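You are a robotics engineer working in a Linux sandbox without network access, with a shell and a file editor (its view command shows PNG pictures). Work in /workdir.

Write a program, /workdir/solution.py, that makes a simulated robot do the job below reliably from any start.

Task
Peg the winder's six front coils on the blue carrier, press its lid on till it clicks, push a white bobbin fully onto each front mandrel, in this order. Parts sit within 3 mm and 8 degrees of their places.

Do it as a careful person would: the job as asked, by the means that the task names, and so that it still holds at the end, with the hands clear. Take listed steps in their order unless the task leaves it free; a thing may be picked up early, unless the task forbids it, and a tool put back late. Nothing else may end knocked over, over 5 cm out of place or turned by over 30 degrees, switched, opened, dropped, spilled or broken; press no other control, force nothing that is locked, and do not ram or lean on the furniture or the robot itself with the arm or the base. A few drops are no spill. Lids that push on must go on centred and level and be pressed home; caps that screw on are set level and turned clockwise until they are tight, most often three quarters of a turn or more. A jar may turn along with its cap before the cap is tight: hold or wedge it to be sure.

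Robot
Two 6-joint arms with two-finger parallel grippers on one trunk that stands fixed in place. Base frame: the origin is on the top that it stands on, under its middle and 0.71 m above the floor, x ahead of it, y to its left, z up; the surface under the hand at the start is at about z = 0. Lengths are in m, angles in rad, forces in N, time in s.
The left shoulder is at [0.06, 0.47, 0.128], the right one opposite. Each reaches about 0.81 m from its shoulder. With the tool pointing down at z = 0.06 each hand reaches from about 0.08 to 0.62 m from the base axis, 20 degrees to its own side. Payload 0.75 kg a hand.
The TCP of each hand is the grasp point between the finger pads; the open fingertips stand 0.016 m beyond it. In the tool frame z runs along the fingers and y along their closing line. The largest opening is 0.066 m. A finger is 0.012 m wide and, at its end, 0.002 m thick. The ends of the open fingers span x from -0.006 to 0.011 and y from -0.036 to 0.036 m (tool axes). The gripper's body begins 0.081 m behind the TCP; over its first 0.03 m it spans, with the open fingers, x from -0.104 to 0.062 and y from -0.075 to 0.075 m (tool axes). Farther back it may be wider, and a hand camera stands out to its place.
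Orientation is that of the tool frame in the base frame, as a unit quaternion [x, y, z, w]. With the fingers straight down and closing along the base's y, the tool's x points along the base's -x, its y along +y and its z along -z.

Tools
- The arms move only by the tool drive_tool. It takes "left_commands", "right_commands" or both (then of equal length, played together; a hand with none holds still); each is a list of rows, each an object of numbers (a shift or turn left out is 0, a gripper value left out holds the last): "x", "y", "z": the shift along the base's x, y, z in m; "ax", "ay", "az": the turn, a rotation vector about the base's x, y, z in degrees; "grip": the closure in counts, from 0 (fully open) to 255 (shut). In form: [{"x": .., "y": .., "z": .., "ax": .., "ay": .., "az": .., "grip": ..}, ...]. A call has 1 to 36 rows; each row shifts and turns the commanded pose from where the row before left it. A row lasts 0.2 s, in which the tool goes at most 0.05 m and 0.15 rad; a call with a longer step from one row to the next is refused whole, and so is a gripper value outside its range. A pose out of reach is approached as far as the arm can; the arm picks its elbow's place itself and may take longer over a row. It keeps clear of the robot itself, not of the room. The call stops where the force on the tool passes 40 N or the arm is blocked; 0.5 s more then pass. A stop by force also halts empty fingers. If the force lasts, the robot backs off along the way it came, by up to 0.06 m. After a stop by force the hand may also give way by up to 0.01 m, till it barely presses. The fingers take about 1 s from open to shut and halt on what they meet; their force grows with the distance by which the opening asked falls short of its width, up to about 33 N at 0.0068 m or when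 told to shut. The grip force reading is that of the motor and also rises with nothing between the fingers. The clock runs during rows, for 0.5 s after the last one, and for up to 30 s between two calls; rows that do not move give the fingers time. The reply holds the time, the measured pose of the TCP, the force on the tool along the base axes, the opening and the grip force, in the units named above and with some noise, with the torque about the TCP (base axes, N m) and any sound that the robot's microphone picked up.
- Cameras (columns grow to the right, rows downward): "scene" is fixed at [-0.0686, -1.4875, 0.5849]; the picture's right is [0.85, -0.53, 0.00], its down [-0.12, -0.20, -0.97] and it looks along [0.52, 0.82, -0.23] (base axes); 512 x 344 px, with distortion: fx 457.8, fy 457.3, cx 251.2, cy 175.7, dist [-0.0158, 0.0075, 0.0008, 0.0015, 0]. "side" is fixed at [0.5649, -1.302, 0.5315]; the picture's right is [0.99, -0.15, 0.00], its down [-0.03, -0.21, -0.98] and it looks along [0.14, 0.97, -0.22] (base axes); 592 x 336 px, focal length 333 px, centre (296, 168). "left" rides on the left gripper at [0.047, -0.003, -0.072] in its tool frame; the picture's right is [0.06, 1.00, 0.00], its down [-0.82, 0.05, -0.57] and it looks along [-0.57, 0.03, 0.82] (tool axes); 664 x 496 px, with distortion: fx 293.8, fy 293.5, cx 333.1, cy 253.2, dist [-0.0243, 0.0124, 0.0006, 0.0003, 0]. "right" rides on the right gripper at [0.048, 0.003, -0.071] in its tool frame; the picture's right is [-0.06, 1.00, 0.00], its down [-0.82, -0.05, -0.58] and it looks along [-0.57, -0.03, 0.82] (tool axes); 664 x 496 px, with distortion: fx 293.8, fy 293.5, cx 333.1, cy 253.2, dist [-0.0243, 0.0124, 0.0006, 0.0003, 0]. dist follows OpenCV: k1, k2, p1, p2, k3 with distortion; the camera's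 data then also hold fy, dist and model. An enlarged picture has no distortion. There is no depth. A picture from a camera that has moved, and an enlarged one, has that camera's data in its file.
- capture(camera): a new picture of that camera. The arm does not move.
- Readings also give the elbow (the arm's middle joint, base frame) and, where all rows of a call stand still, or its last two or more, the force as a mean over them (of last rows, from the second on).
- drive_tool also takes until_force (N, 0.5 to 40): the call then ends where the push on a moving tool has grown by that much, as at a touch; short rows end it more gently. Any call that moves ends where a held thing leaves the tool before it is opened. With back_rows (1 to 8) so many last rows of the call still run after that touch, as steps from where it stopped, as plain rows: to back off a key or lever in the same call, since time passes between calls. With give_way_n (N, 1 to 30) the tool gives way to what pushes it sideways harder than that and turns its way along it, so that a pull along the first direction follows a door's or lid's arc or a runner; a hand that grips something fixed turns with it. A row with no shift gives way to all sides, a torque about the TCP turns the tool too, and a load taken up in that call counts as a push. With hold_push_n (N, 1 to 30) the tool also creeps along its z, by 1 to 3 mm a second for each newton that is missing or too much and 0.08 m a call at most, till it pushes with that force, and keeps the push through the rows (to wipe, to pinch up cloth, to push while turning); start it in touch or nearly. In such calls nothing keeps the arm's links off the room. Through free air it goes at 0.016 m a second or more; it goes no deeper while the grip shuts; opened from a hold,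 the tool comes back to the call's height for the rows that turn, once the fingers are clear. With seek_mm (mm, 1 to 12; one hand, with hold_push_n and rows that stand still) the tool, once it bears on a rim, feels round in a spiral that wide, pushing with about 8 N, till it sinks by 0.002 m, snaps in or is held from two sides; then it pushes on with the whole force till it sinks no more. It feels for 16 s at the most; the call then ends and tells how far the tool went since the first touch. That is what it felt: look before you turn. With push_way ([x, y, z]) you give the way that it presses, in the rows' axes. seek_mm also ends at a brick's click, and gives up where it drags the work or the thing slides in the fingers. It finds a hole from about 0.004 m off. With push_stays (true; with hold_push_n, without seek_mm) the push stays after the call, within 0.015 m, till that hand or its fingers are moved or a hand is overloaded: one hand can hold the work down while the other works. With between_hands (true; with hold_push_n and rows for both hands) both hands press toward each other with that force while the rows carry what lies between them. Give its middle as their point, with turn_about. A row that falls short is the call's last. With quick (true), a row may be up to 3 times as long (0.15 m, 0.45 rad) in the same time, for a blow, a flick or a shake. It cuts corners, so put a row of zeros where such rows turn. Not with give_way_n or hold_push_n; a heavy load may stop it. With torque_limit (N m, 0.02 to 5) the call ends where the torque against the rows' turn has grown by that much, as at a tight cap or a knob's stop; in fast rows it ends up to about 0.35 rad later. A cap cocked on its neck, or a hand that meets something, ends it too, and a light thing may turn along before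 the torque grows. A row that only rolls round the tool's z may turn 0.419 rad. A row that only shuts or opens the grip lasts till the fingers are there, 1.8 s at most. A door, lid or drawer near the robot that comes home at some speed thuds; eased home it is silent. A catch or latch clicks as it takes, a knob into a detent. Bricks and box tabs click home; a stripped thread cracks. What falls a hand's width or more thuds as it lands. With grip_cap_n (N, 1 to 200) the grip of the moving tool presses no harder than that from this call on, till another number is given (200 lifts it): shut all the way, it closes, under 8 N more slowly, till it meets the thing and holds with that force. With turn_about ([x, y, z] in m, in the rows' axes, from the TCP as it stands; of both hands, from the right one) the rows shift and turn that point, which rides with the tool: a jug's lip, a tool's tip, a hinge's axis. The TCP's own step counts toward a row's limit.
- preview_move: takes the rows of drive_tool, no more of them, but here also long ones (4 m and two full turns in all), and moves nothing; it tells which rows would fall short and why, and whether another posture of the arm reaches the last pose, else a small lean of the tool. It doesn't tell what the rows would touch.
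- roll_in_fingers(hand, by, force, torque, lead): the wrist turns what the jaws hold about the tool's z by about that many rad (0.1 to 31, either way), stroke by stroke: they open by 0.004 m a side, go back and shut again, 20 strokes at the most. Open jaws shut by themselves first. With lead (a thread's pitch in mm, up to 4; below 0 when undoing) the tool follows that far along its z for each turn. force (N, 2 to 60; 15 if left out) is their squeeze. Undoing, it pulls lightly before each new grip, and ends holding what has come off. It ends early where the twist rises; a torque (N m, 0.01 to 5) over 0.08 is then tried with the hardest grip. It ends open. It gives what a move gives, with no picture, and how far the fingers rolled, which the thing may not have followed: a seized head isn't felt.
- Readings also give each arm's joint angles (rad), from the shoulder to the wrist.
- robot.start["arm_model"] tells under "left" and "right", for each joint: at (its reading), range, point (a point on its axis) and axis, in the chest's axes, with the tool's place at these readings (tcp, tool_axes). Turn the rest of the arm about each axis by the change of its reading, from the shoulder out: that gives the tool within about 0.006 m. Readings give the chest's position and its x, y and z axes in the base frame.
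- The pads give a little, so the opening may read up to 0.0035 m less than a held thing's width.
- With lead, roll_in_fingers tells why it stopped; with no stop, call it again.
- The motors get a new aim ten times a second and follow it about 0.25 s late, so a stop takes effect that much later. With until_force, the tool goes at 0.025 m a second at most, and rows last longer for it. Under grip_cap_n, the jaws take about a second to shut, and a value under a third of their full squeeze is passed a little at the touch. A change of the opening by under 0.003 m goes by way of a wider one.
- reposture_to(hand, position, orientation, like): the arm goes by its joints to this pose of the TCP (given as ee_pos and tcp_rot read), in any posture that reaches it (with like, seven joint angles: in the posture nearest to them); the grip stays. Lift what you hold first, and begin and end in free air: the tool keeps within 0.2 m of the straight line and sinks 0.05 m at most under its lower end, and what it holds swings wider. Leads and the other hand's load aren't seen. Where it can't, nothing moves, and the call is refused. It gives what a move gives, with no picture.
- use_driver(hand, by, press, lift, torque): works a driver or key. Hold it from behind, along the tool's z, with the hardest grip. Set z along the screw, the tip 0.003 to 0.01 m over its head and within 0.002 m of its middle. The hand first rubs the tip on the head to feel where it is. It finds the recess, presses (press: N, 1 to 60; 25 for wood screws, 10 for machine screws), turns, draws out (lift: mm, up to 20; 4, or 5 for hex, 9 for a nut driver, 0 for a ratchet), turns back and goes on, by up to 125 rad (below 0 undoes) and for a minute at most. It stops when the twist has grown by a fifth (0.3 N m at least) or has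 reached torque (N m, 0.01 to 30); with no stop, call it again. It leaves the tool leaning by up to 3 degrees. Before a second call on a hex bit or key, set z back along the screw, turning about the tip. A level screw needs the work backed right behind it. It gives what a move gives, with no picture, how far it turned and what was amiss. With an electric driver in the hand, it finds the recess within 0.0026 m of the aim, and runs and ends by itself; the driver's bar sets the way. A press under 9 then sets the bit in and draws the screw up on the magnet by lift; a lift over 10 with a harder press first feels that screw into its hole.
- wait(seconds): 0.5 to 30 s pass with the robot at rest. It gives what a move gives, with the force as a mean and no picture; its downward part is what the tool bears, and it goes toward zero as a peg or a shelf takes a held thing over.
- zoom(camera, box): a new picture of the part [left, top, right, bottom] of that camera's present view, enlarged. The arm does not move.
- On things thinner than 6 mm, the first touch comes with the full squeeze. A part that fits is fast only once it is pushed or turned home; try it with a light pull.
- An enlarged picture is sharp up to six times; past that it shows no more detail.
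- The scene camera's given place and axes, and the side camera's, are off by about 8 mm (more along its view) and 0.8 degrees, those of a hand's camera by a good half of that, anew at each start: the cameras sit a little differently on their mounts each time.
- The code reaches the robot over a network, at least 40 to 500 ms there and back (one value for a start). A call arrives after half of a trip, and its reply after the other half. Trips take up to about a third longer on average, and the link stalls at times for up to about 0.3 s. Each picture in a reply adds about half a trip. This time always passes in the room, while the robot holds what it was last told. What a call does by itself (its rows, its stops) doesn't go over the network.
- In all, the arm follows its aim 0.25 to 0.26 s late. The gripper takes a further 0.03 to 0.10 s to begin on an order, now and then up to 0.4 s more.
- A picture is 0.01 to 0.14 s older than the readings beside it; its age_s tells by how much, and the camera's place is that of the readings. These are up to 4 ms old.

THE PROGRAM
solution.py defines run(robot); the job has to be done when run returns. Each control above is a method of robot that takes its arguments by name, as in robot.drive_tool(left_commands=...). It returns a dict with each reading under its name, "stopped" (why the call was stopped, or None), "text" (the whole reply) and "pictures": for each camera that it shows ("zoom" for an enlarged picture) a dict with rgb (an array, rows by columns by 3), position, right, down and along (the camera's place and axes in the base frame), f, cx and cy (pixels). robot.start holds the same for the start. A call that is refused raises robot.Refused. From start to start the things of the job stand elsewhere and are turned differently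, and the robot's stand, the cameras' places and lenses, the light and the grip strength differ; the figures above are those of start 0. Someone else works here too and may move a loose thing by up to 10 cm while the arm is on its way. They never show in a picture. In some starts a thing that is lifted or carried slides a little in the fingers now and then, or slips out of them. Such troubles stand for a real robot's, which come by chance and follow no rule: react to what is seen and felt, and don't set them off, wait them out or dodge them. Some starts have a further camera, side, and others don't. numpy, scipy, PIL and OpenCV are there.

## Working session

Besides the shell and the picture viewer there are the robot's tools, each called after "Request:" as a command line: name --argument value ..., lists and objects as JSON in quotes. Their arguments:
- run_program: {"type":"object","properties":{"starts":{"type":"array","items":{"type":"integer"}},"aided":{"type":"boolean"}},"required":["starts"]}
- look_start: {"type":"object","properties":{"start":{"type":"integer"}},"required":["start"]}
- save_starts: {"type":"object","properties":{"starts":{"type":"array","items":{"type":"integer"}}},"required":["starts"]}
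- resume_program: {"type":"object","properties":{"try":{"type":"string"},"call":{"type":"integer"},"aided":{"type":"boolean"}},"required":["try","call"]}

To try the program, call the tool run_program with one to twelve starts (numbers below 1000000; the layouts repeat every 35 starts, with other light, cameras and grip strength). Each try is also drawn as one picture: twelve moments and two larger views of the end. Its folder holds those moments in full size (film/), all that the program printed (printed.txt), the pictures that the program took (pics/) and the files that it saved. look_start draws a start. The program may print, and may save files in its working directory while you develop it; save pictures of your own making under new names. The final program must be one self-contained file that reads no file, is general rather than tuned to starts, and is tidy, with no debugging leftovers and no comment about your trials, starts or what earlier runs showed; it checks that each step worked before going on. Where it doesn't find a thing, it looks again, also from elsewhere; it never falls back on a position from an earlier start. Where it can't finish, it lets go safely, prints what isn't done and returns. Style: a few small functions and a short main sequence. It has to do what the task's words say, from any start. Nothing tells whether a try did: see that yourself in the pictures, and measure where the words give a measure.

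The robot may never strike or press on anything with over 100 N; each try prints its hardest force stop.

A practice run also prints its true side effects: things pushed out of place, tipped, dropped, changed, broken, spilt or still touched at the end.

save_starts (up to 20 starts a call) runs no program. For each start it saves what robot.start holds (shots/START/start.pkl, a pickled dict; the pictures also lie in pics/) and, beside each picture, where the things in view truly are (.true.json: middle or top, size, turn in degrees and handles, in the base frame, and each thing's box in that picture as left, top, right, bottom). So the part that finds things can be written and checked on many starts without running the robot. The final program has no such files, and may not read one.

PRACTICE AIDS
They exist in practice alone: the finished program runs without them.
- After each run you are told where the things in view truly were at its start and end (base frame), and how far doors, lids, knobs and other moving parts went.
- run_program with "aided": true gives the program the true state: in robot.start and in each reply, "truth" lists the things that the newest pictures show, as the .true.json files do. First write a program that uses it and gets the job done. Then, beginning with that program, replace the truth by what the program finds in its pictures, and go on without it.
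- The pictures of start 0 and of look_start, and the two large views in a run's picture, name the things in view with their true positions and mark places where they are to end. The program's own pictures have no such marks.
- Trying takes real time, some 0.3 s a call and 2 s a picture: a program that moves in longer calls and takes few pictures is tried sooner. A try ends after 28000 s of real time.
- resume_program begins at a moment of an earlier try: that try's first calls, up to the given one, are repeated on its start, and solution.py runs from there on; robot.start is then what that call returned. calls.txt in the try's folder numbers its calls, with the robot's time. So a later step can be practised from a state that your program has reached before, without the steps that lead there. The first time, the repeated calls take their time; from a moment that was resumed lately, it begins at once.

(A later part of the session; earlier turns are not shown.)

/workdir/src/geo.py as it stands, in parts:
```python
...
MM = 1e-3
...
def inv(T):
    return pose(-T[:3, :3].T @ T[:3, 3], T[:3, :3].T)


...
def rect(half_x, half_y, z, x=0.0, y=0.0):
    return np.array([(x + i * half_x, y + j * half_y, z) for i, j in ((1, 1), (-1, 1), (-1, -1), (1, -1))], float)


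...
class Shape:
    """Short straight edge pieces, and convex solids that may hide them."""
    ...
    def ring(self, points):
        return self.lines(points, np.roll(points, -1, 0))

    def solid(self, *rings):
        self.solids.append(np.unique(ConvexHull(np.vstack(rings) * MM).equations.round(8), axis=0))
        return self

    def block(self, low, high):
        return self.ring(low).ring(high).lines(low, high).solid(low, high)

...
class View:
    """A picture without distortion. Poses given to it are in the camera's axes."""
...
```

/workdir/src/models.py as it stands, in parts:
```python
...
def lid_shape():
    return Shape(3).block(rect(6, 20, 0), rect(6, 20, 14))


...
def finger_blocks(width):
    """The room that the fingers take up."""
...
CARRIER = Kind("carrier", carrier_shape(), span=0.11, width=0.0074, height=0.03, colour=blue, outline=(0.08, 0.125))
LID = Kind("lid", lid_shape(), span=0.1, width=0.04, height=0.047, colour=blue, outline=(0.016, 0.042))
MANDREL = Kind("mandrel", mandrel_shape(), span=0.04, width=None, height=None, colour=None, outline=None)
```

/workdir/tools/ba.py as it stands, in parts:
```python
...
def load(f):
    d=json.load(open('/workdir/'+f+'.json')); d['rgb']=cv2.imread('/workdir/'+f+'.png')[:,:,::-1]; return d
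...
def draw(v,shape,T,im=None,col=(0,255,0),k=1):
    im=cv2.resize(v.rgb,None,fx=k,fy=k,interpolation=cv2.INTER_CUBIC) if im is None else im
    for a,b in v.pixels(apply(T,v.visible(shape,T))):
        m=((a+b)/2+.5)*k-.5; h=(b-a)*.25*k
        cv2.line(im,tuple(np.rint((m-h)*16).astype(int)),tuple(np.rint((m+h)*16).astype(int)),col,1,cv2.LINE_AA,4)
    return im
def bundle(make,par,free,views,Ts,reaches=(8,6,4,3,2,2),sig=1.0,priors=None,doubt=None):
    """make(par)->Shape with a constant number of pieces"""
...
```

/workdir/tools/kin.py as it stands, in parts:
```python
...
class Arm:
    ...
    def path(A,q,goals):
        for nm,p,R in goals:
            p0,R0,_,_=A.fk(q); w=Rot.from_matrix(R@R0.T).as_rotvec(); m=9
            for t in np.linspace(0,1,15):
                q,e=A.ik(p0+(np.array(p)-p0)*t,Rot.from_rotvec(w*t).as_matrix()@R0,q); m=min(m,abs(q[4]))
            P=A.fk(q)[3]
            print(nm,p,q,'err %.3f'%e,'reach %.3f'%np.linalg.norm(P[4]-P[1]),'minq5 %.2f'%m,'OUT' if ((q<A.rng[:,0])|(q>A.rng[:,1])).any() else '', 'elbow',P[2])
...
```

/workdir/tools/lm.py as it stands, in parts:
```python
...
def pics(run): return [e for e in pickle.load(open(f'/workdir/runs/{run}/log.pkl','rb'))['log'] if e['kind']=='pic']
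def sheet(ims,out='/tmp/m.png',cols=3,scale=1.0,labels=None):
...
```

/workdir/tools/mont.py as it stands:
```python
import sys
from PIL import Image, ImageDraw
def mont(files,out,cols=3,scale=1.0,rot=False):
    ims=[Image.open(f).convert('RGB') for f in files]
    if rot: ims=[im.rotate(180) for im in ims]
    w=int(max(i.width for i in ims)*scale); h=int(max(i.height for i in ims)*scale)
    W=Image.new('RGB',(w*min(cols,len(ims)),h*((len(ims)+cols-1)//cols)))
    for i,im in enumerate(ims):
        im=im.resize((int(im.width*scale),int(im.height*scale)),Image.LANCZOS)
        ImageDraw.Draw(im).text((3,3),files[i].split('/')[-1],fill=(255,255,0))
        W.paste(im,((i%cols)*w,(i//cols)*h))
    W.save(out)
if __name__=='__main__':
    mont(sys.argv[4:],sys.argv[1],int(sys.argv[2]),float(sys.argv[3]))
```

```bash
cd /workdir && cat runs/018_start0/log.txt; echo; cat runs/018_start2/log.txt; ls runs/018_start0 runs/018_start0/pics; cat tools/rec.py
```

```text
> find_stations l call 0
1 face l t 5.2 [295.5 100.5 245.7] F [-0.8 -0.7  2.3] w 44.9 0.1  
    find_fingers -> 1.0000
  look v001 coil sh 0.97 [-12.2 -51.3 -37.    4.   -1.8  -2.5] at [378.   48.7 239.2]
4 face l t 8.6 [291.   53.7 259.1] F [0.5 3.8 0.9] w 44.9 0.0  
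  look v002 coil sh 0.86 [ 0.1  1.3 -2.2 -0.  -0.2  0.2] at [379.1  55.  234.8]
  look v003 coil sh 0.29 [-13.9   9.5   7.6  -2.1  -3.7   2.3] at [386.6 164.3 248.5]
7 rest l t 14.9 [234.7 377.2 330. ] F [-0.8 -1.3  1.2] w 44.9 0.1  
> find_stations r call 7
8 face r t 18.9 [ 291.8 -372.   250. ] F [-0.3  0.2  0.5] w 45.0 0.1  
    find_fingers -> 1.0000
  look v004 coil sh 0.95 [ -5.8  41.3 -19.8   0.8   0.1   0.6] at [ 395.2 -328.7  232.8]
11 face r t 21.4 [ 303.5 -328.2  258.6] F [-0.1 -1.5 -1.1] w 45.0 0.1  
  look v005 coil sh 0.87 [ 0.1 -0.5 -1.5  0.2  0.2 -0. ] at [ 393.2 -328.2  232.4]
  look v006 coil sh 0.78 [-0.1 -1.9  2.2  0.4 -0.6  0.1] at [ 395.4 -429.8  232.8]
14 face r t 24.2 [ 307.2 -429.   258.4] F [1.5 0.7 0.8] w 45.0 0.1  
  look v007 coil sh 0.79 [ 0.9  0.7 -2.7 -0.8  0.2 -0.3] at [ 393.1 -428.7  231.3]
  look v008 coil sh 0.03 [-2.2 13.6 -0.7 -0.1 -0.4  1.6] at [ 392.5 -515.8  233.7]
# [array([379. ,  54.8, 234.6]), array([ 393.2, -429.4,  231.5])]
> park_lid r call 16
  > find r lid call 16
17 hover r t 29.1 [232.5 -94.9 164.9] F [-1.6 -4.1 -2.4] w 45.0 0.1  
      sightings [(236, -120)] tray 0.308
    look v009 lid sh 0.97 [ -3.9   0.2 -12.4  -1.1   0.9   0.8] at [ 232.9 -120.1   59.4]
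    lean 0
  > grab r lid call 19
20 grab r t 31.5 [ 235.9 -118.5  104.7] F [ 0.3 -0.5  2.1] w 48.9 0.1  
    look v010 lid sh 0.89 [-0.9 -1.8  2.9  0.3 -0.4 -0.2] at [ 232.3 -120.1   56. ]
22 approach r t 33.5 [ 236.2 -121.3   77.6] F [0.  0.6 2.2] w 48.9 0.1  
23 approach r t 34.8 [ 233.3 -119.4   77.9] F [0.1 0.5 0.4] w 48.9 0.2  
24 approach r t 36.3 [ 235.1 -119.4   75.9] F [0.7 0.2 1.8] w 48.9 0.0  
      approach 3 calls, miss [-0.7  0.6  1.1 -0.  -0.  -0.2]
25 grab r t 38.1 [ 234.9 -119.5   62.8] F [0.6 0.5 1.5] w 48.9 0.1  
26 grab r t 39.8 [ 234.9 -119.4   62.3] F [ 0.  -0.7  6.2] w 43.0 33.1  
    !! TROUBLE in grab : the fingers missed the lid
Traceback (most recent call last):
  File "/workdir/tools/dbg.py", line 44, in run
    try: main(R)
         ~~~~^^^
  File "solution.py", line 7, in main
    lid=park_lid(r,(.25,-.09)); rest(r)
  File "/workdir/tools/dbg.py", line 24, in g
    r=f(*a,**k)
  File "/workdir/src/job.py", line 198, in park_lid
    grab(hand, LID, lid, lean=lean_for(hand, lid, LID.width + 0.009))
    ~~~~^^^^^^^^^^^^^^^^^^^^^^^^^^^^^^^^^^^^^^^^^^^^^^^^^^^^^^^^^^^^^
  File "/workdir/tools/dbg.py", line 24, in g
    r=f(*a,**k)
  File "/workdir/src/job.py", line 150, in grab
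    raise Trouble(f"the fingers missed the {kind.name}")
hand.Trouble: the fingers missed the lid

> find_stations l call 0
1 face l t 5.2 [295.1  99.1 245.7] F [-0.9  0.1  1. ] w 45.3 0.0  
    find_fingers -> 1.0000
  look v001 coil sh 0.95 [ 1.3 45.8 33.8 -2.4  1.1  1.2] at [448.8 145.8 225.7]
4 face l t 9.1 [362.4 139.8 253.4] F [ 0.6 -5.5 -1.3] w 45.3 0.0  
  look v002 coil sh 0.86 [ 0.5 -0.2 -2.3 -0.8  0.5 -0.2] at [448.6 139.3 227. ]
  look v003 coil sh 0.28 [ 7.2 -1.  -0.4  1.9 -0.9  1.9] at [448.4 237.4 220.3]
7 rest l t 15.2 [234.8 371.4 323.4] F [ 0.1 -2.   2.4] w 45.3 0.1  
> find_stations r call 7
8 face r t 19.3 [ 292.2 -373.   250.4] F [-0.5  0.3  0.5] w 44.9 0.2  
    find_fingers -> 1.0000
  look v004 coil sh 0.99 [ 1.7  4.2 23.1 -1.4  0.7 -0.5] at [ 438.1 -365.8  225.3]
11 face r t 22.0 [ 345.9 -368.5  252.9] F [-1.  -1.1 -0.3] w 44.9 0.0  
  look v005 coil sh 0.91 [ 2.1 -0.5 -2.4  0.6  0.3 -0.3] at [ 436.1 -369.3  224.8]
  look v006 coil sh 0.02 [ 1.8 18.5 -6.1 -0.4 -0.3 -0.4] at [ 430.2 -450.   223.3]
# [array([448.8, 138.4, 227.6]), array([ 436.3, -368.4,  225.1])]
> park_lid r call 13
  > find r lid call 13
14 hover r t 27.2 [251.8 -93.3 166.9] F [-1.6 -4.2 -0.3] w 44.9 0.1  
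      sightings [(296, -67)] tray 0.356
16 hover r t 29.1 [277.5 -66.7 165.6] F [-1.7 -3.9 -0.6] w 44.9 0.1  
      sightings [(297, -64)] tray 0.354
    look v007 lid sh 0.96 [ -4.5   4.4 -14.2   1.3   2.3   0. ] at [291.8 -67.   61.2]
    lean 0
  > grab r lid call 18
19 grab r t 32.1 [289.4 -69.7 105.9] F [0.2 0.6 2.2] w 49.0 0.0  
    look v008 lid sh 0.94 [-2.7  1.2  4.7 -0.4 -0.3 -0.2] at [290.7 -67.4  56. ]
21 approach r t 34.3 [292.5 -68.5  78.2] F [ 0.2 -1.3  1.4] w 49.0 0.0  
      approach 1 calls, miss [-0.5  0.5 -1.2 -0.  -0.  -0.2]
22 grab r t 36.3 [292.5 -68.2  60.8] F [-0.3  0.9  1.6] w 49.0 0.0  
23 grab r t 38.1 [292.4 -68.2  60.6] F [ 0.4 -0.8  5.3] w 42.9 32.9  
    !! TROUBLE in grab : the fingers missed the lid
Traceback (most recent call last):
  File "/workdir/tools/dbg.py", line 44, in run
    try: main(R)
         ~~~~^^^
  File "solution.py", line 7, in main
    lid=park_lid(r,(.25,-.09)); rest(r)
  File "/workdir/tools/dbg.py", line 24, in g
    r=f(*a,**k)
  File "/workdir/src/job.py", line 198, in park_lid
    grab(hand, LID, lid, lean=lean_for(hand, lid, LID.width + 0.009))
    ~~~~^^^^^^^^^^^^^^^^^^^^^^^^^^^^^^^^^^^^^^^^^^^^^^^^^^^^^^^^^^^^^
  File "/workdir/tools/dbg.py", line 24, in g
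    r=f(*a,**k)
  File "/workdir/src/job.py", line 150, in grab
    raise Trouble(f"the fingers missed the {kind.name}")
hand.Trouble: the fingers missed the lid
runs/018_start0:
calls.txt
film
film.png
log.pkl
log.txt
pics
printed.txt
solution.py
v001.jpg
v002.jpg
v003.jpg
v004.jpg
v005.jpg
v006.jpg
v007.jpg
v008.jpg
v009.jpg
v010.jpg

runs/018_start0/pics:
000_left.json
000_left.png
000_right.json
000_right.png
000_scene.json
000_scene.png
000_side.json
000_side.png
003_zoom.json
003_zoom.png
004_zoom.json
004_zoom.png
006_zoom.json
006_zoom.png
007_zoom.json
007_zoom.png
011_zoom.json
011_zoom.png
012_zoom.json
012_zoom.png
015_zoom.json
015_zoom.png
016_zoom.json
016_zoom.png
018_zoom.json
018_zoom.png
019_zoom.json
019_zoom.png
022_right.json
022_right.png
023_zoom.json
023_zoom.png
025_zoom.json
025_zoom.png
"""dev only: logging proxy round the robot"""
import sys,pickle,re,numpy as np,cv2,os,traceback
sys.path[:0]=['/workdir/src','/workdir/tools']
np.set_printoptions(precision=1,suppress=True,linewidth=190)
from geo import *
SKIP=('stops so far','stopped in','left_','right_','time_s','chest','left joints','right joints')
class Rec:
    def __init__(s,robot,verbose=True):
        s.r=robot; s.start=robot.start; s.Refused=robot.Refused; s.log=[]; s.n=0; s.verbose=verbose; s.truth={}; s.tag=''
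        s.last=robot.start
    def __getattr__(s,name):
        f=getattr(s.r,name)
        def call(**kw):
            rep=f(**kw); s.n+=1
            e=dict(n=s.n,name=name,kw=kw,tag=s.tag,r={k:v for k,v in rep.items() if k!='pictures'})
            if name in('capture','zoom'):
                e.update(kind='pic',pic=list(rep['pictures'].values())[0],r={k:v for k,v in s.last.items() if k!='pictures'},truth=rep.get('truth'))
            else:
                e['kind']='move'
                if 'time_s' in rep: s.last=rep
                if s.verbose and 'time_s' in rep:
                    h='left' if 'left_commands' in kw or kw.get('hand')=='left' else 'right'
                    extra=[l for l in rep['text'].split('\n') if not l.startswith(SKIP)]
                    print(s.n,s.tag,h[0],'t',rep['time_s'],np.array(rep[h+'_ee_pos'])*1e3,'F',np.array(rep[h+'_wrist_force']),'w %.1f'%(rep[h+'_width']*1e3),rep[h+'_grip_force'],(rep['stopped'] or '')[:90],extra or '')
            s.log.append(e); return rep
        return call
    def save(s): pickle.dump(dict(start=s.start,log=s.log),open('log.pkl','wb'))
def draw(v,shape,T,im=None,col=(0,255,0)):
    im=v.rgb.copy() if im is None else im
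    for a,b in v.pixels(apply(T,v.visible(shape,T))):
        m=(a+b)/2; h=(b-a)*.25
        cv2.line(im,tuple(np.rint((m-h)*16).astype(int)),tuple(np.rint((m+h)*16).astype(int)),col,1,cv2.LINE_AA,4)
    return im
def keep(name,im): cv2.imwrite(name+'.jpg',im[:,:,::-1],[cv2.IMWRITE_JPEG_QUALITY,92])
def mmdeg(g): return g*np.r_[[1e3]*3,[1/DEG]*3]
def tool(tilt,yaw=0,roll=0): return turn(EZ*yaw*DEG)@turn(EY*(180-tilt)*DEG)@turn(EZ*roll*DEG)
def truth(robot,name): return [t for t in (robot.start['truth']['things'] if isinstance(robot.start['truth'],dict) else robot.start['truth']) if t['name']==name]
def guarded(main):
    def run(robot):
        R=Rec(robot)
        try: main(R)
        except Exception: traceback.print_exc(file=sys.stdout)
        R.save()
    return run
```

```bash
cd /workdir && python tools/mont.py /tmp/m.png 2 1 runs/018_start0/v009.jpg runs/018_start0/v010.jpg runs/018_start2/v007.jpg runs/018_start2/v008.jpg; cat tools/ba.py; cat tools/lm.py
```

```text
import sys,json,pickle; sys.path[:0]=['/workdir/src','/workdir/tools']
from geo import *
from lm import pics,sheet
from scipy.optimize import least_squares
np.set_printoptions(precision=2,suppress=True,linewidth=170)
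def load(f):
    d=json.load(open('/workdir/'+f+'.json')); d['rgb']=cv2.imread('/workdir/'+f+'.png')[:,:,::-1]; return d
def camT(p):
    R=np.c_[p['right'],p['down'],p['along']]; u,_,v=np.linalg.svd(R); return pose(p['position'],u@v)
def draw(v,shape,T,im=None,col=(0,255,0),k=1):
    im=cv2.resize(v.rgb,None,fx=k,fy=k,interpolation=cv2.INTER_CUBIC) if im is None else im
    for a,b in v.pixels(apply(T,v.visible(shape,T))):
        m=((a+b)/2+.5)*k-.5; h=(b-a)*.25*k
        cv2.line(im,tuple(np.rint((m-h)*16).astype(int)),tuple(np.rint((m+h)*16).astype(int)),col,1,cv2.LINE_AA,4)
    return im
def bundle(make,par,free,views,Ts,reaches=(8,6,4,3,2,2),sig=1.0,priors=None,doubt=None):
    """make(par)->Shape with a constant number of pieces"""
    par=dict(par); Ts=list(Ts); p0=dict(par)
    for reach in reaches:
        S=make(par); n=len(S.ends); cor=[]
        D=[]
        for k in free:
            q=dict(par); q[k]+=1e-4; e=make(q).ends
            if len(e)!=n: q[k]-=2e-4; D.append(-(make(q).ends.mean(1)-S.ends.mean(1))/1e-4)
            else: D.append((e.mean(1)-S.ends.mean(1))/1e-4)
        D=np.array(D); mid=S.ends.mean(1)
        for v,T in zip(views,Ts):
            e=v.visible(S,T); idx=np.array([np.argmin(np.abs(S.ends-x).sum((1,2))) for x in e])
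            nm,off,cl=v.edges(v.pixels(apply(T,e)),reach)
            cor.append((idx,nm,v.pixels(apply(T,e.mean(1)))+nm*off[:,None],cl))
        def f(x):
            P=mid+np.tensordot(x[:len(free)],D,1); out=[]
            for i,(v,T,(idx,nm,tg,cl)) in enumerate(zip(views,Ts,cor)):
                y=x[len(free)+6*i:][:6]; T2=T@pose(y[:3]*MM,turn(y[3:]*.01))
                out.append(((tg-v.pixels(apply(T2,P[idx])))*nm).sum(1)*cl); out.append(y*.02)
            return np.concatenate(out+[(x[:len(free)]+[par[k]-p0[k] for k in free])/sig*.3])
        r=least_squares(f,np.zeros(len(free)+6*len(views)),loss='cauchy',f_scale=reach/3,max_nfev=15)
        for k,dx in zip(free,r.x): par[k]+=dx
        Ts=[T@pose(y[:3]*MM,turn(y[3:]*.01)) for T,y in zip(Ts,r.x[len(free):].reshape(-1,6))]
    print({k:round(float(v),2) for k,v in par.items()},'median res',np.median(np.abs(r.fun)).round(2))
    return par,Ts
import sys,pickle,cv2,numpy as np
def pics(run): return [e for e in pickle.load(open(f'/workdir/runs/{run}/log.pkl','rb'))['log'] if e['kind']=='pic']
def sheet(ims,out='/tmp/m.png',cols=3,scale=1.0,labels=None):
    T=[]
    h=max(i.shape[0] for i in ims); w=max(i.shape[1] for i in ims)
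    for k,i in enumerate(ims):
        t=np.zeros((h,w,3),np.uint8); t[:i.shape[0],:i.shape[1]]=i
        t=cv2.resize(t,None,fx=scale,fy=scale,interpolation=cv2.INTER_AREA)
        if labels: cv2.putText(t,str(labels[k]),(3,14),0,0.45,(255,255,0),1)
        T.append(t)
    cols=min(cols,len(T))
    while len(T)%cols: T.append(T[0]*0)
    cv2.imwrite(out,np.vstack([np.hstack(T[i:i+cols]) for i in range(0,len(T),cols)])[:,:,::-1])
if __name__=='__main__':
    P=pics(sys.argv[1]); idx=[int(a) for a in sys.argv[4:]] or range(len(P))
    sheet([P[i]['pic']['rgb'] for i in idx],cols=int(sys.argv[2]),scale=float(sys.argv[3]),labels=[f"{i} {P[i]['tag']}" for i in idx])
```

View /tmp/m.png

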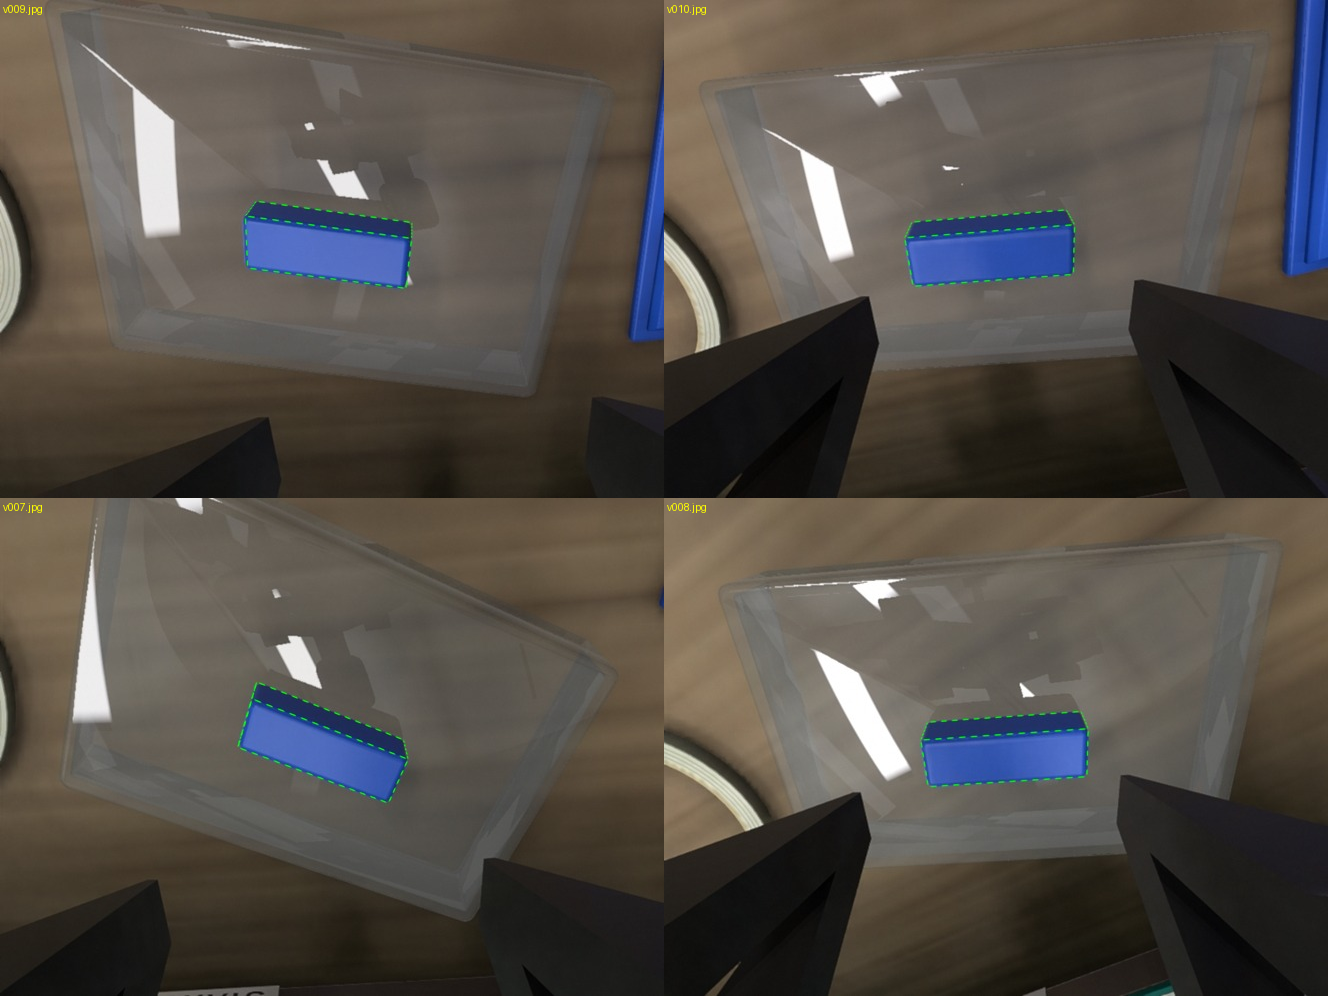

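```bash
cd /workdir && python - <<'E'
import json
d=json.load(open('shots/0/pics/000_right.true.json')) if __import__('os').path.exists('shots/0/pics/000_right.true.json') else None
import glob
fs=sorted(glob.glob('shots/0/**/*.true.json',recursive=True)); print(fs)
for f in fs[:1]+fs[2:3]:
    d=json.load(open(f)); 
    for t in (d['things'] if isinstance(d,dict) else d):
        if 'lid' in t['name'] or 'carrier' in t['name']: print(t)
E
python - <<'E'
import sys; sys.path[:0]=['/workdir/src','/workdir/tools']
from ba import *
ims=[]
for run,i in (('018_start0',-1),('018_start2',-2)):
    e=pics(run)[i]; im=e['pic']['rgb'].astype(float)
    im=np.clip((im-40)*2.6,0,255).astype(np.uint8)
    ims.append(cv2.resize(im,None,fx=1.5,fy=1.5,interpolation=cv2.INTER_CUBIC))
sheet(ims,cols=1)
E
```

```text
['shots/0/pics/000_left.true.json', 'shots/0/pics/000_right.true.json', 'shots/0/pics/000_scene.true.json', 'shots/0/pics/000_side.true.json']
{'name': 'blue coil carrier', 'centre': [0.235, 0.048, 0.013], 'size': [0.142, 0.09, 0.026], 'yaw': -88.0, 'tilt': 0, 'foot_top_z': [0.0, 0.026], 'box': [-8, 55, 13, 90]}
{'name': 'clear carrier lid', 'centre': [0.233, -0.118, 0.024], 'size': [0.138, 0.086, 0.047], 'yaw': -101.0, 'tilt': 0, 'foot_top_z': [0.0, 0.047]}
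{'name': 'blue coil carrier', 'centre': [0.235, 0.048, 0.013], 'size': [0.142, 0.09, 0.026], 'yaw': -88.0, 'tilt': 0, 'foot_top_z': [0.0, 0.026], 'box': [71, 234, 109, 256]}
{'name': 'clear carrier lid', 'centre': [0.233, -0.118, 0.024], 'size': [0.138, 0.086, 0.047], 'yaw': -101.0, 'tilt': 0, 'foot_top_z': [0.0, 0.047], 'box': [86, 245, 118, 274]}
```

View /tmp/m.png

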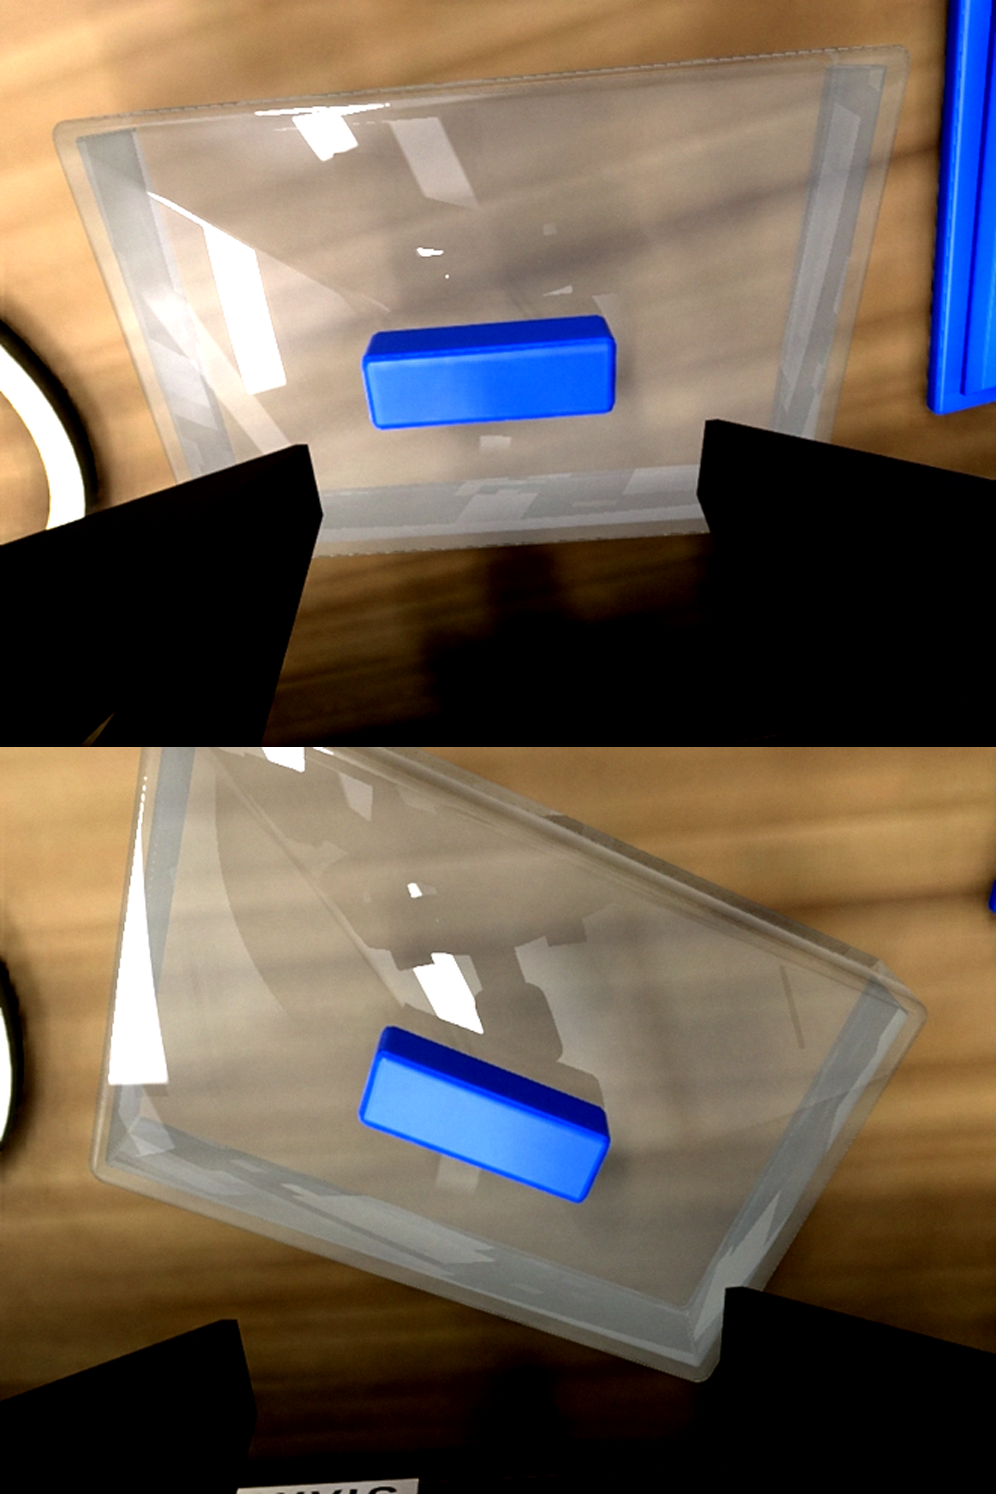

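```bash
cd /workdir && cat > /tmp/lid.py <<'E'
import sys; sys.path[:0]=['/workdir/src','/workdir/tools']
from ba import *
from models import *
views=[];Ts=[]
for run in ('018_start0','018_start2'):
    for e in pics(run):
        if e.get('kind_')=='lid':
            v=View(e['pic']); v.blockers=[(finger_blocks(e['width']),inv(e['eye']))]
            T=inv(e['camera'])@e['found']; T[:3,3]*=1.1
            views.append(v); Ts.append(T)
def ringn(s,pts,n):
    for a,b,m in zip(pts,np.roll(pts,-1,0),n):
        marks=np.linspace(a,b,m+1)[1:-1]*MM if m>5 else np.linspace(a,b,m+1)*MM
        s.ends=np.concatenate([s.ends,np.stack([marks[:-1],marks[1:]],1)])
def make(p):
    s=Shape(3)
    a,b=rect(p['hx'],p['hy'],0),rect(p['hx'],p['hy'],p['hz'])
    ringn(s,a,[4,14,4,14]); ringn(s,b,[4,14,4,14]); s.solid(a,b)
    ringn(s,rect(p['tx'],p['ty'],p['tz']),[16,26,16,26])
    if p['in']:
        ringn(s,rect(p['ix'],p['iy'],p['iz']),[16,26,16,26])
        ringn(s,rect(p['bx'],p['by'],p['bz']),[16,26,16,26])
    return s
par=dict(hx=6.6,hy=22,hz=14,tx=43,ty=69,tz=15,ix=40,iy=66,iz=17,bx=40,by=66,bz=47); par['in']=0
par,Ts=bundle(make,par,['hx','hy','hz','tx','tz'],views,Ts,reaches=(20,14,10,8,6,4,3,2,2),sig=5)
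par['in']=1
par,Ts=bundle(make,par,['hx','hy','hz','tx','tz','ix','iy','bx','by','bz'],views,Ts,reaches=(6,4,3,2,2),sig=5)
ims=[]
for v,T in zip(views,Ts):
    v.rgb=np.clip((v.rgb.astype(float)-30)*2.2,0,255).astype(np.uint8); ims.append(draw(v,make(par),T))
sheet(ims,cols=2)
E
python /tmp/lid.py
```

```text
{'hx': 6.24, 'hy': 21.88, 'hz': 16.34, 'tx': 43.58, 'ty': 69.0, 'tz': 16.03, 'ix': 40.0, 'iy': 66.0, 'iz': 17.0, 'bx': 40.0, 'by': 66.0, 'bz': 47.0, 'in': 0.0} median res 0.18
{'hx': 6.31, 'hy': 22.0, 'hz': 15.76, 'tx': 43.77, 'ty': 69.0, 'tz': 15.16, 'ix': 40.89, 'iy': 66.37, 'iz': 17.0, 'bx': 40.73, 'by': 66.0, 'bz': 42.2, 'in': 1.0} median res 0.16
```

View /tmp/m.png

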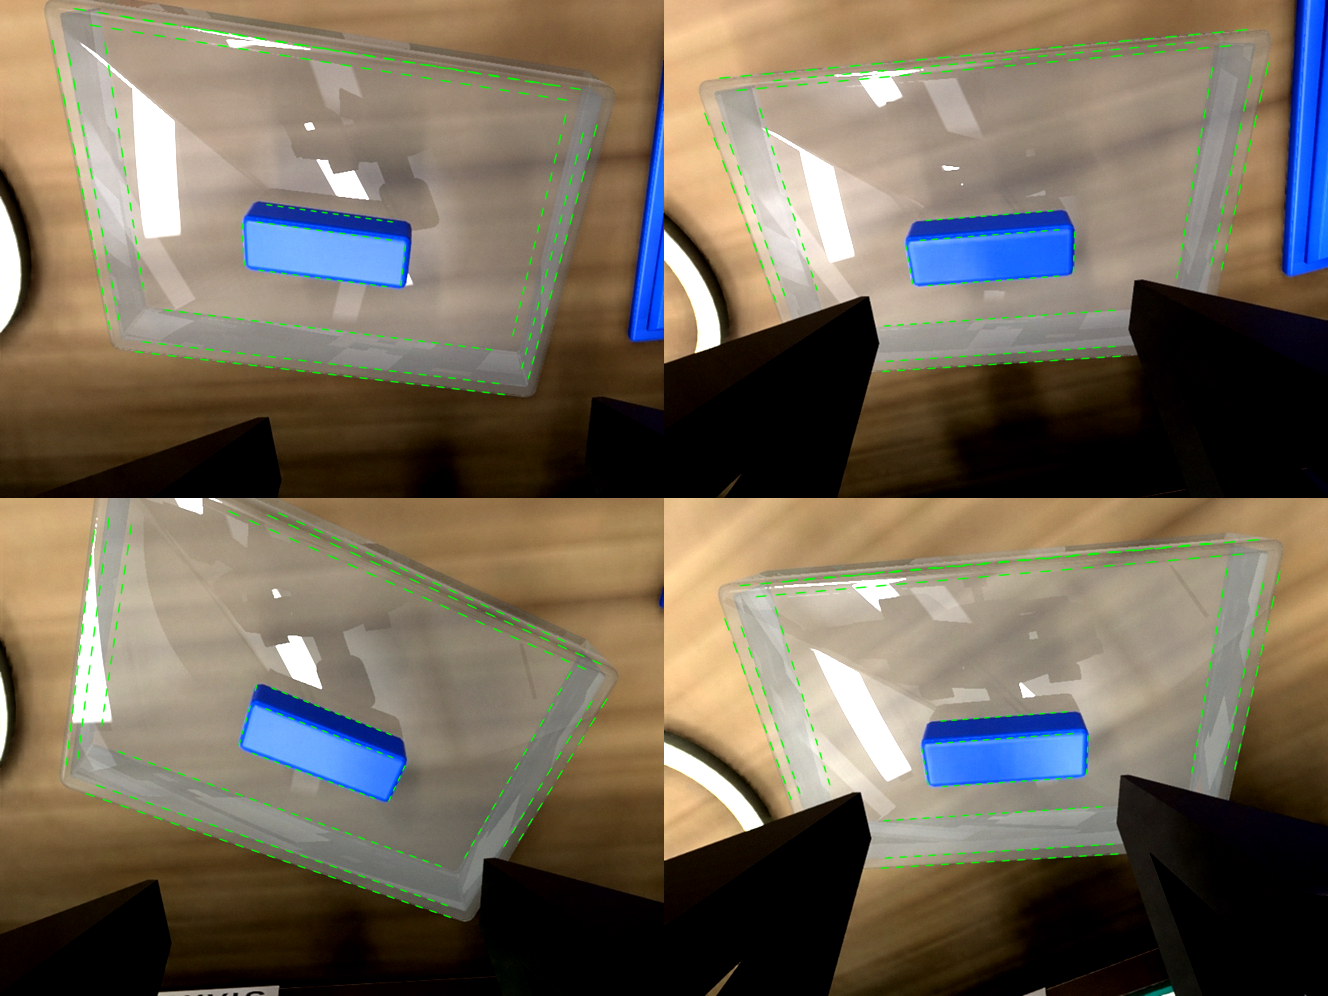

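```bash
cd /workdir && python - <<'E'
s=open('src/models.py').read()
s=s.replace('''    return Shape(3).block(rect(6, 20, 0), rect(6, 20, 14))
''','''    """Its blue handle, and the edges of the clear hood."""
    shape = Shape(2.5).block(rect(6.3, 22, 0), rect(6.3, 22, 15.8))
    shape.piece = 8
    return shape.ring(rect(43.7, 69, 15.3)).ring(rect(40.7, 66, 42.2))
''')
s=s.replace('span=0.1, width=0.04, height=0.047, colour=blue, outline=(0.016, 0.042)','span=0.12, width=0.044, height=0.047, colour=blue, outline=(0.017, 0.045)')
open('src/models.py','w').write(s)
E
```

```text
(no output)
```

Request:
run_program --starts '[0,2]'

```text
start 0: the program ran to its end; ended at 41 s after 27 calls; force stops 0; side effects: none; picture: runs/019_start0/film.png
truly, at the start (base frame, m): blue coil carrier middle [0.235, 0.048, 0.013], turned -88.0 degrees; wound coil middle [0.398, 0.074, 0.227], turned -90.0 degrees; wound coil middle [0.398, -0.026, 0.227], turned -90.0 degrees; wound coil middle [0.398, -0.126, 0.227], turned -90.0 degrees; wound coil middle [0.398, -0.226, 0.227], turned -90.0 degrees; wound coil middle [0.398, -0.326, 0.227], turned -90.0 degrees; wound coil middle [0.398, -0.426, 0.227], turned -90.0 degrees; clear carrier lid middle [0.233, -0.118, 0.024], turned -101.0 degrees; wound coil middle [0.635, 0.074, 0.297], turned -90.0 degrees; wound coil middle [0.635, -0.026, 0.297], turned -90.0 degrees; wound coil middle [0.635, -0.126, 0.297], turned -90.0 degrees; wound coil middle [0.635, -0.226, 0.297], turned -90.0 degrees; wound coil middle [0.635, -0.326, 0.297], turned -90.0 degrees; wound coil middle [0.635, -0.426, 0.297], turned -90.0 degrees; white bobbin middle [0.26, -0.381, 0.019], turned -91.0 degrees; white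 bobbin middle [0.259, -0.425, 0.019], turned -91.0 degrees
truly, at the end (base frame, m): blue coil carrier middle [0.235, 0.048, 0.013], turned -88.0 degrees; wound coil middle [0.398, 0.074, 0.227], turned -90.0 degrees; wound coil middle [0.398, -0.026, 0.227], turned -90.0 degrees; wound coil middle [0.398, -0.126, 0.227], turned -90.0 degrees; wound coil middle [0.398, -0.226, 0.227], turned -90.0 degrees; wound coil middle [0.398, -0.326, 0.227], turned -90.0 degrees; wound coil middle [0.398, -0.426, 0.227], turned -90.0 degrees; clear carrier lid middle [0.234, -0.117, 0.024], turned -100.0 degrees; wound coil middle [0.635, 0.074, 0.297], turned -90.0 degrees; wound coil middle [0.635, -0.026, 0.297], turned -90.0 degrees; wound coil middle [0.635, -0.126, 0.297], turned -90.0 degrees; wound coil middle [0.635, -0.226, 0.297], turned -90.0 degrees; wound coil middle [0.635, -0.326, 0.297], turned -90.0 degrees; wound coil middle [0.635, -0.426, 0.297], turned -90.0 degrees; white bobbin middle [0.26, -0.381, 0.019], turned -91.0 degrees; white bobbin middle [0.259, -0.425, 0.019], turned -91.0 degrees
# [array([378.9,  54.8, 234.4]), array([ 392.4, -429. ,  229.6])]
    !! TROUBLE in lift : the right hand was stopped on its way

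start 2: the program ran to its end; ended at 35 s after 23 calls; force stops 0; side effects: none; picture: runs/019_start2/film.png
truly, at the start (base frame, m): blue coil carrier middle [0.241, 0.098, 0.013], turned -96.0 degrees; wound coil middle [0.448, 0.124, 0.227], turned -90.0 degrees; wound coil middle [0.448, 0.024, 0.227], turned -90.0 degrees; wound coil middle [0.448, -0.076, 0.227], turned -90.0 degrees; wound coil middle [0.448, -0.176, 0.227], turned -90.0 degrees; wound coil middle [0.448, -0.276, 0.227], turned -90.0 degrees; wound coil middle [0.448, -0.376, 0.227], turned -90.0 degrees; clear carrier lid middle [0.296, -0.074, 0.024], turned -115.0 degrees; wound coil middle [0.685, 0.124, 0.297], turned -90.0 degrees; wound coil middle [0.685, 0.024, 0.297], turned -90.0 degrees; wound coil middle [0.685, -0.076, 0.297], turned -90.0 degrees; wound coil middle [0.685, -0.176, 0.297], turned -90.0 degrees; wound coil middle [0.685, -0.276, 0.297], turned -90.0 degrees; wound coil middle [0.685, -0.376, 0.297], turned -90.0 degrees; white bobbin middle [0.295, -0.351, 0.019], turned -105.0 degrees; white bobbin middle [0.284, -0.393, 0.019], turned -105.0 degrees
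truly, at the end (base frame, m): blue coil carrier middle [0.241, 0.098, 0.013], turned -96.0 degrees; wound coil middle [0.448, 0.124, 0.227], turned -90.0 degrees; wound coil middle [0.448, 0.024, 0.227], turned -90.0 degrees; wound coil middle [0.448, -0.076, 0.227], turned -90.0 degrees; wound coil middle [0.448, -0.176, 0.227], turned -90.0 degrees; wound coil middle [0.448, -0.276, 0.227], turned -90.0 degrees; wound coil middle [0.448, -0.376, 0.227], turned -90.0 degrees; clear carrier lid middle [0.237, -0.06, 0.024], turned -114.0 degrees; wound coil middle [0.685, 0.124, 0.297], turned -90.0 degrees; wound coil middle [0.685, 0.024, 0.297], turned -90.0 degrees; wound coil middle [0.685, -0.076, 0.297], turned -90.0 degrees; wound coil middle [0.685, -0.176, 0.297], turned -90.0 degrees; wound coil middle [0.685, -0.276, 0.297], turned -90.0 degrees; wound coil middle [0.685, -0.376, 0.297], turned -90.0 degrees; white bobbin middle [0.295, -0.351, 0.019], turned -105.0 degrees; white bobbin middle [0.284, -0.393, 0.019], turned -105.0 degrees
# [array([449.4, 138.5, 228.1]), array([ 435.5, -368.1,  225. ])]
    !! TROUBLE in grab : the lid was not seen where it was expected
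```

```bash
cd /workdir && sed -n '/park_lid/,/Traceback/p' runs/019_start0/log.txt | head -30; sed -n '/park_lid/,/Traceback/p' runs/019_start2/log.txt| head -30; python tools/mont.py /tmp/m.png 2 1 runs/019_start0/v009.jpg runs/019_start0/v010.jpg runs/019_start2/v007.jpg runs/019_start2/v008.jpg; python - <<'E'
import pickle
L=pickle.load(open('/workdir/runs/019_start0/log.pkl','rb'))['log']
print(L[-1]['r']['text']); print(L[-1]['kw'])
E
```

```text
> park_lid r call 16
  > find r lid call 16
17 hover r t 28.4 [232.2 -95.2 165.2] F [-1.  -2.3 -1.6] w 45.0 0.1  
      sightings [(236, -120)] tray 0.308
    look v009 lid sh 0.67 [ 2.8  2.4  5.   0.7 -1.3  0. ] at [ 238.8 -123.2   42. ]
    lean 0
  > grab r lid call 19
20 grab r t 31.2 [ 245.4 -127.3   88.9] F [-0.5  0.6  0.7] w 53.2 0.1  
    look v010 lid sh 0.61 [ 3.8  2.4 -1.4  0.1  0.5 -0.2] at [ 237.7 -121.8   44. ]
22 approach r t 33.2 [ 242.3 -123.4   65.4] F [-0.4  0.5  1.6] w 53.2 0.0  
23 approach r t 34.6 [ 240.5 -121.9   64.6] F [1.2 0.6 1.2] w 53.2 0.0  
      approach 2 calls, miss [ 0.6  0.6  0.2 -0.   0.2  0.2]
24 grab r t 36.6 [ 241.4 -121.    50.4] F [0.4 1.3 2.1] w 53.2 0.1  
25 grab r t 38.3 [ 241.4 -121.    50.2] F [0.2 1.1 7. ] w 43.0 33.3  
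26 lift r t 39.9 [ 241.5 -121.9   66.9] F [-0.3 -0.1 -2.8] w 44.3 0.2  
27 lift r t 41.0 [ 243.2 -119.3   73.7] F [0.  1.3 1.4] w 0.1 25.5 stopped in row 3 (right hand): the held thing left the tool; the commanded pose is now the 
    !! TROUBLE in lift : the right hand was stopped on its way
Traceback (most recent call last):
  File "/workdir/tools/dbg.py", line 24, in g
    r=f(*a,**k)
  File "/workdir/src/job.py", line 199, in park_lid
    lift(hand)
    ~~~~^^^^^^
  File "/workdir/tools/dbg.py", line 24, in g
    r=f(*a,**k)
  File "/workdir/src/job.py", line 166, in lift
    hand.travel(moved(hand.pose, EX * out), moved(hand.pose, EX * out + EZ * 0.06))
    ~~~~~~~~~~~^^^^^^^^^^^^^^^^^^^^^^^^^^^^^^^^^^^^^^^^^^^^^^^^^^^^^^^^^^^^^^^^^^^^
  File "/workdir/src/hand.py", line 105, in travel
> park_lid r call 16
  > find r lid call 16
17 hover r t 29.5 [253.1 -92.8 167.3] F [-2.3 -2.6 -0.5] w 45.1 0.0  
      sightings [(296, -66)] tray 0.356
19 hover r t 31.4 [276.6 -66.3 165.6] F [-1.7 -4.6 -0.1] w 45.1 0.0  
      sightings [(298, -64)] tray 0.356
    look v009 lid sh 0.76 [ 2.9  2.8  3.4  1.9 -1.2 -0.1] at [299.5 -67.9  43.6]
    lean 0
  > grab r lid call 21
22 grab r t 34.8 [300.6 -76.1  88.2] F [ 0.2 -0.1  1.5] w 53.0 0.1  
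    look v010 lid sh 0.23 [-8.1  6.7  1.4 -0.2 -1.3  0.4] at [310.2 -69.3  42.4]
    !! TROUBLE in grab : the lid was not seen where it was expected
Traceback (most recent call last):
  File "/workdir/tools/dbg.py", line 24, in g
    r=f(*a,**k)
  File "/workdir/src/job.py", line 198, in park_lid
    grab(hand, LID, lid, lean=lean_for(hand, lid, LID.width + 0.009))
    ~~~~^^^^^^^^^^^^^^^^^^^^^^^^^^^^^^^^^^^^^^^^^^^^^^^^^^^^^^^^^^^^^
  File "/workdir/tools/dbg.py", line 24, in g
    r=f(*a,**k)
  File "/workdir/src/job.py", line 141, in grab
    seen = hand.look(kind, thing, 0.008, (-3, 0, 3), parts)
  File "/workdir/src/hand.py", line 190, in look
    raise Trouble(f"the {kind.name} was not seen where it was expected")
hand.Trouble: the lid was not seen where it was expected
time_s: 41.0
left_ee_pos: [0.233, 0.3776, 0.3295]
left_tcp_rot: [-0.018, 0.966, 0.01, 0.258]
left_wrist_force: [-0.2, -0.3, 0.4]
left_wrist_torque: [-0.02, 0.03, 0.02]
left_width: 0.0449
left_grip_force: 0.0
left_joint angles: [0.925, -0.731, 0.0, 1.922, -0.428, 1.635, 0.864]
left_elbow: [-0.0341, 0.5942, 0.3888]
right_ee_pos: [0.2432, -0.1193, 0.0737]
right_tcp_rot: [0.091, 0.996, 0.011, -0.015]
right_wrist_force: [0.0, 1.3, 1.4]
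right_wrist_torque: [-0.02, -0.01, 0.0]
right_width: 0.0001
right_grip_force: 25.5
right_joint angles: [1.072, 0.227, 0.0, 1.805, 0.042, 1.101, 1.234]
right_elbow: [0.1194, -0.3591, 0.4068]
right joints allow a turn about the tool's z of: [1.745, -4.189]
chest position: [0.0, 0.0001, 0.128]
chest axes: [[1.0, 0.0, 0.0], [0.0, 1.0, 0.0], [0.0, 0.0, 1.0]]
stopped in row 3 (right hand): the held thing left the tool; the commanded pose is now the measured one
{'right_commands': [{'x': 1.227134563065159e-18, 'y': 7.700086626518324e-19, 'z': -6.224904557742363e-19, 'ax': -1.1399661335657209e-17, 'ay': 7.455586318995405e-16, 'az': -1.3452726306960344e-15}, {'x': 4.9264304429634335e-05, 'y': -2.8163234658369926e-05, 'z': 0.029997796840646605, 'ax': -0.007842673734683113, 'ay': -0.014397314477241881, 'az': 0.008673970199180196}, {'x': -3.9073886834679963e-07, 'y': 2.0313146798486942e-07, 'z': 0.030000000234288098, 'ax': -1.0903423664666602e-07, 'ay': -1.889025659690379e-07, 'az': 6.446392291229553e-05}]}
```

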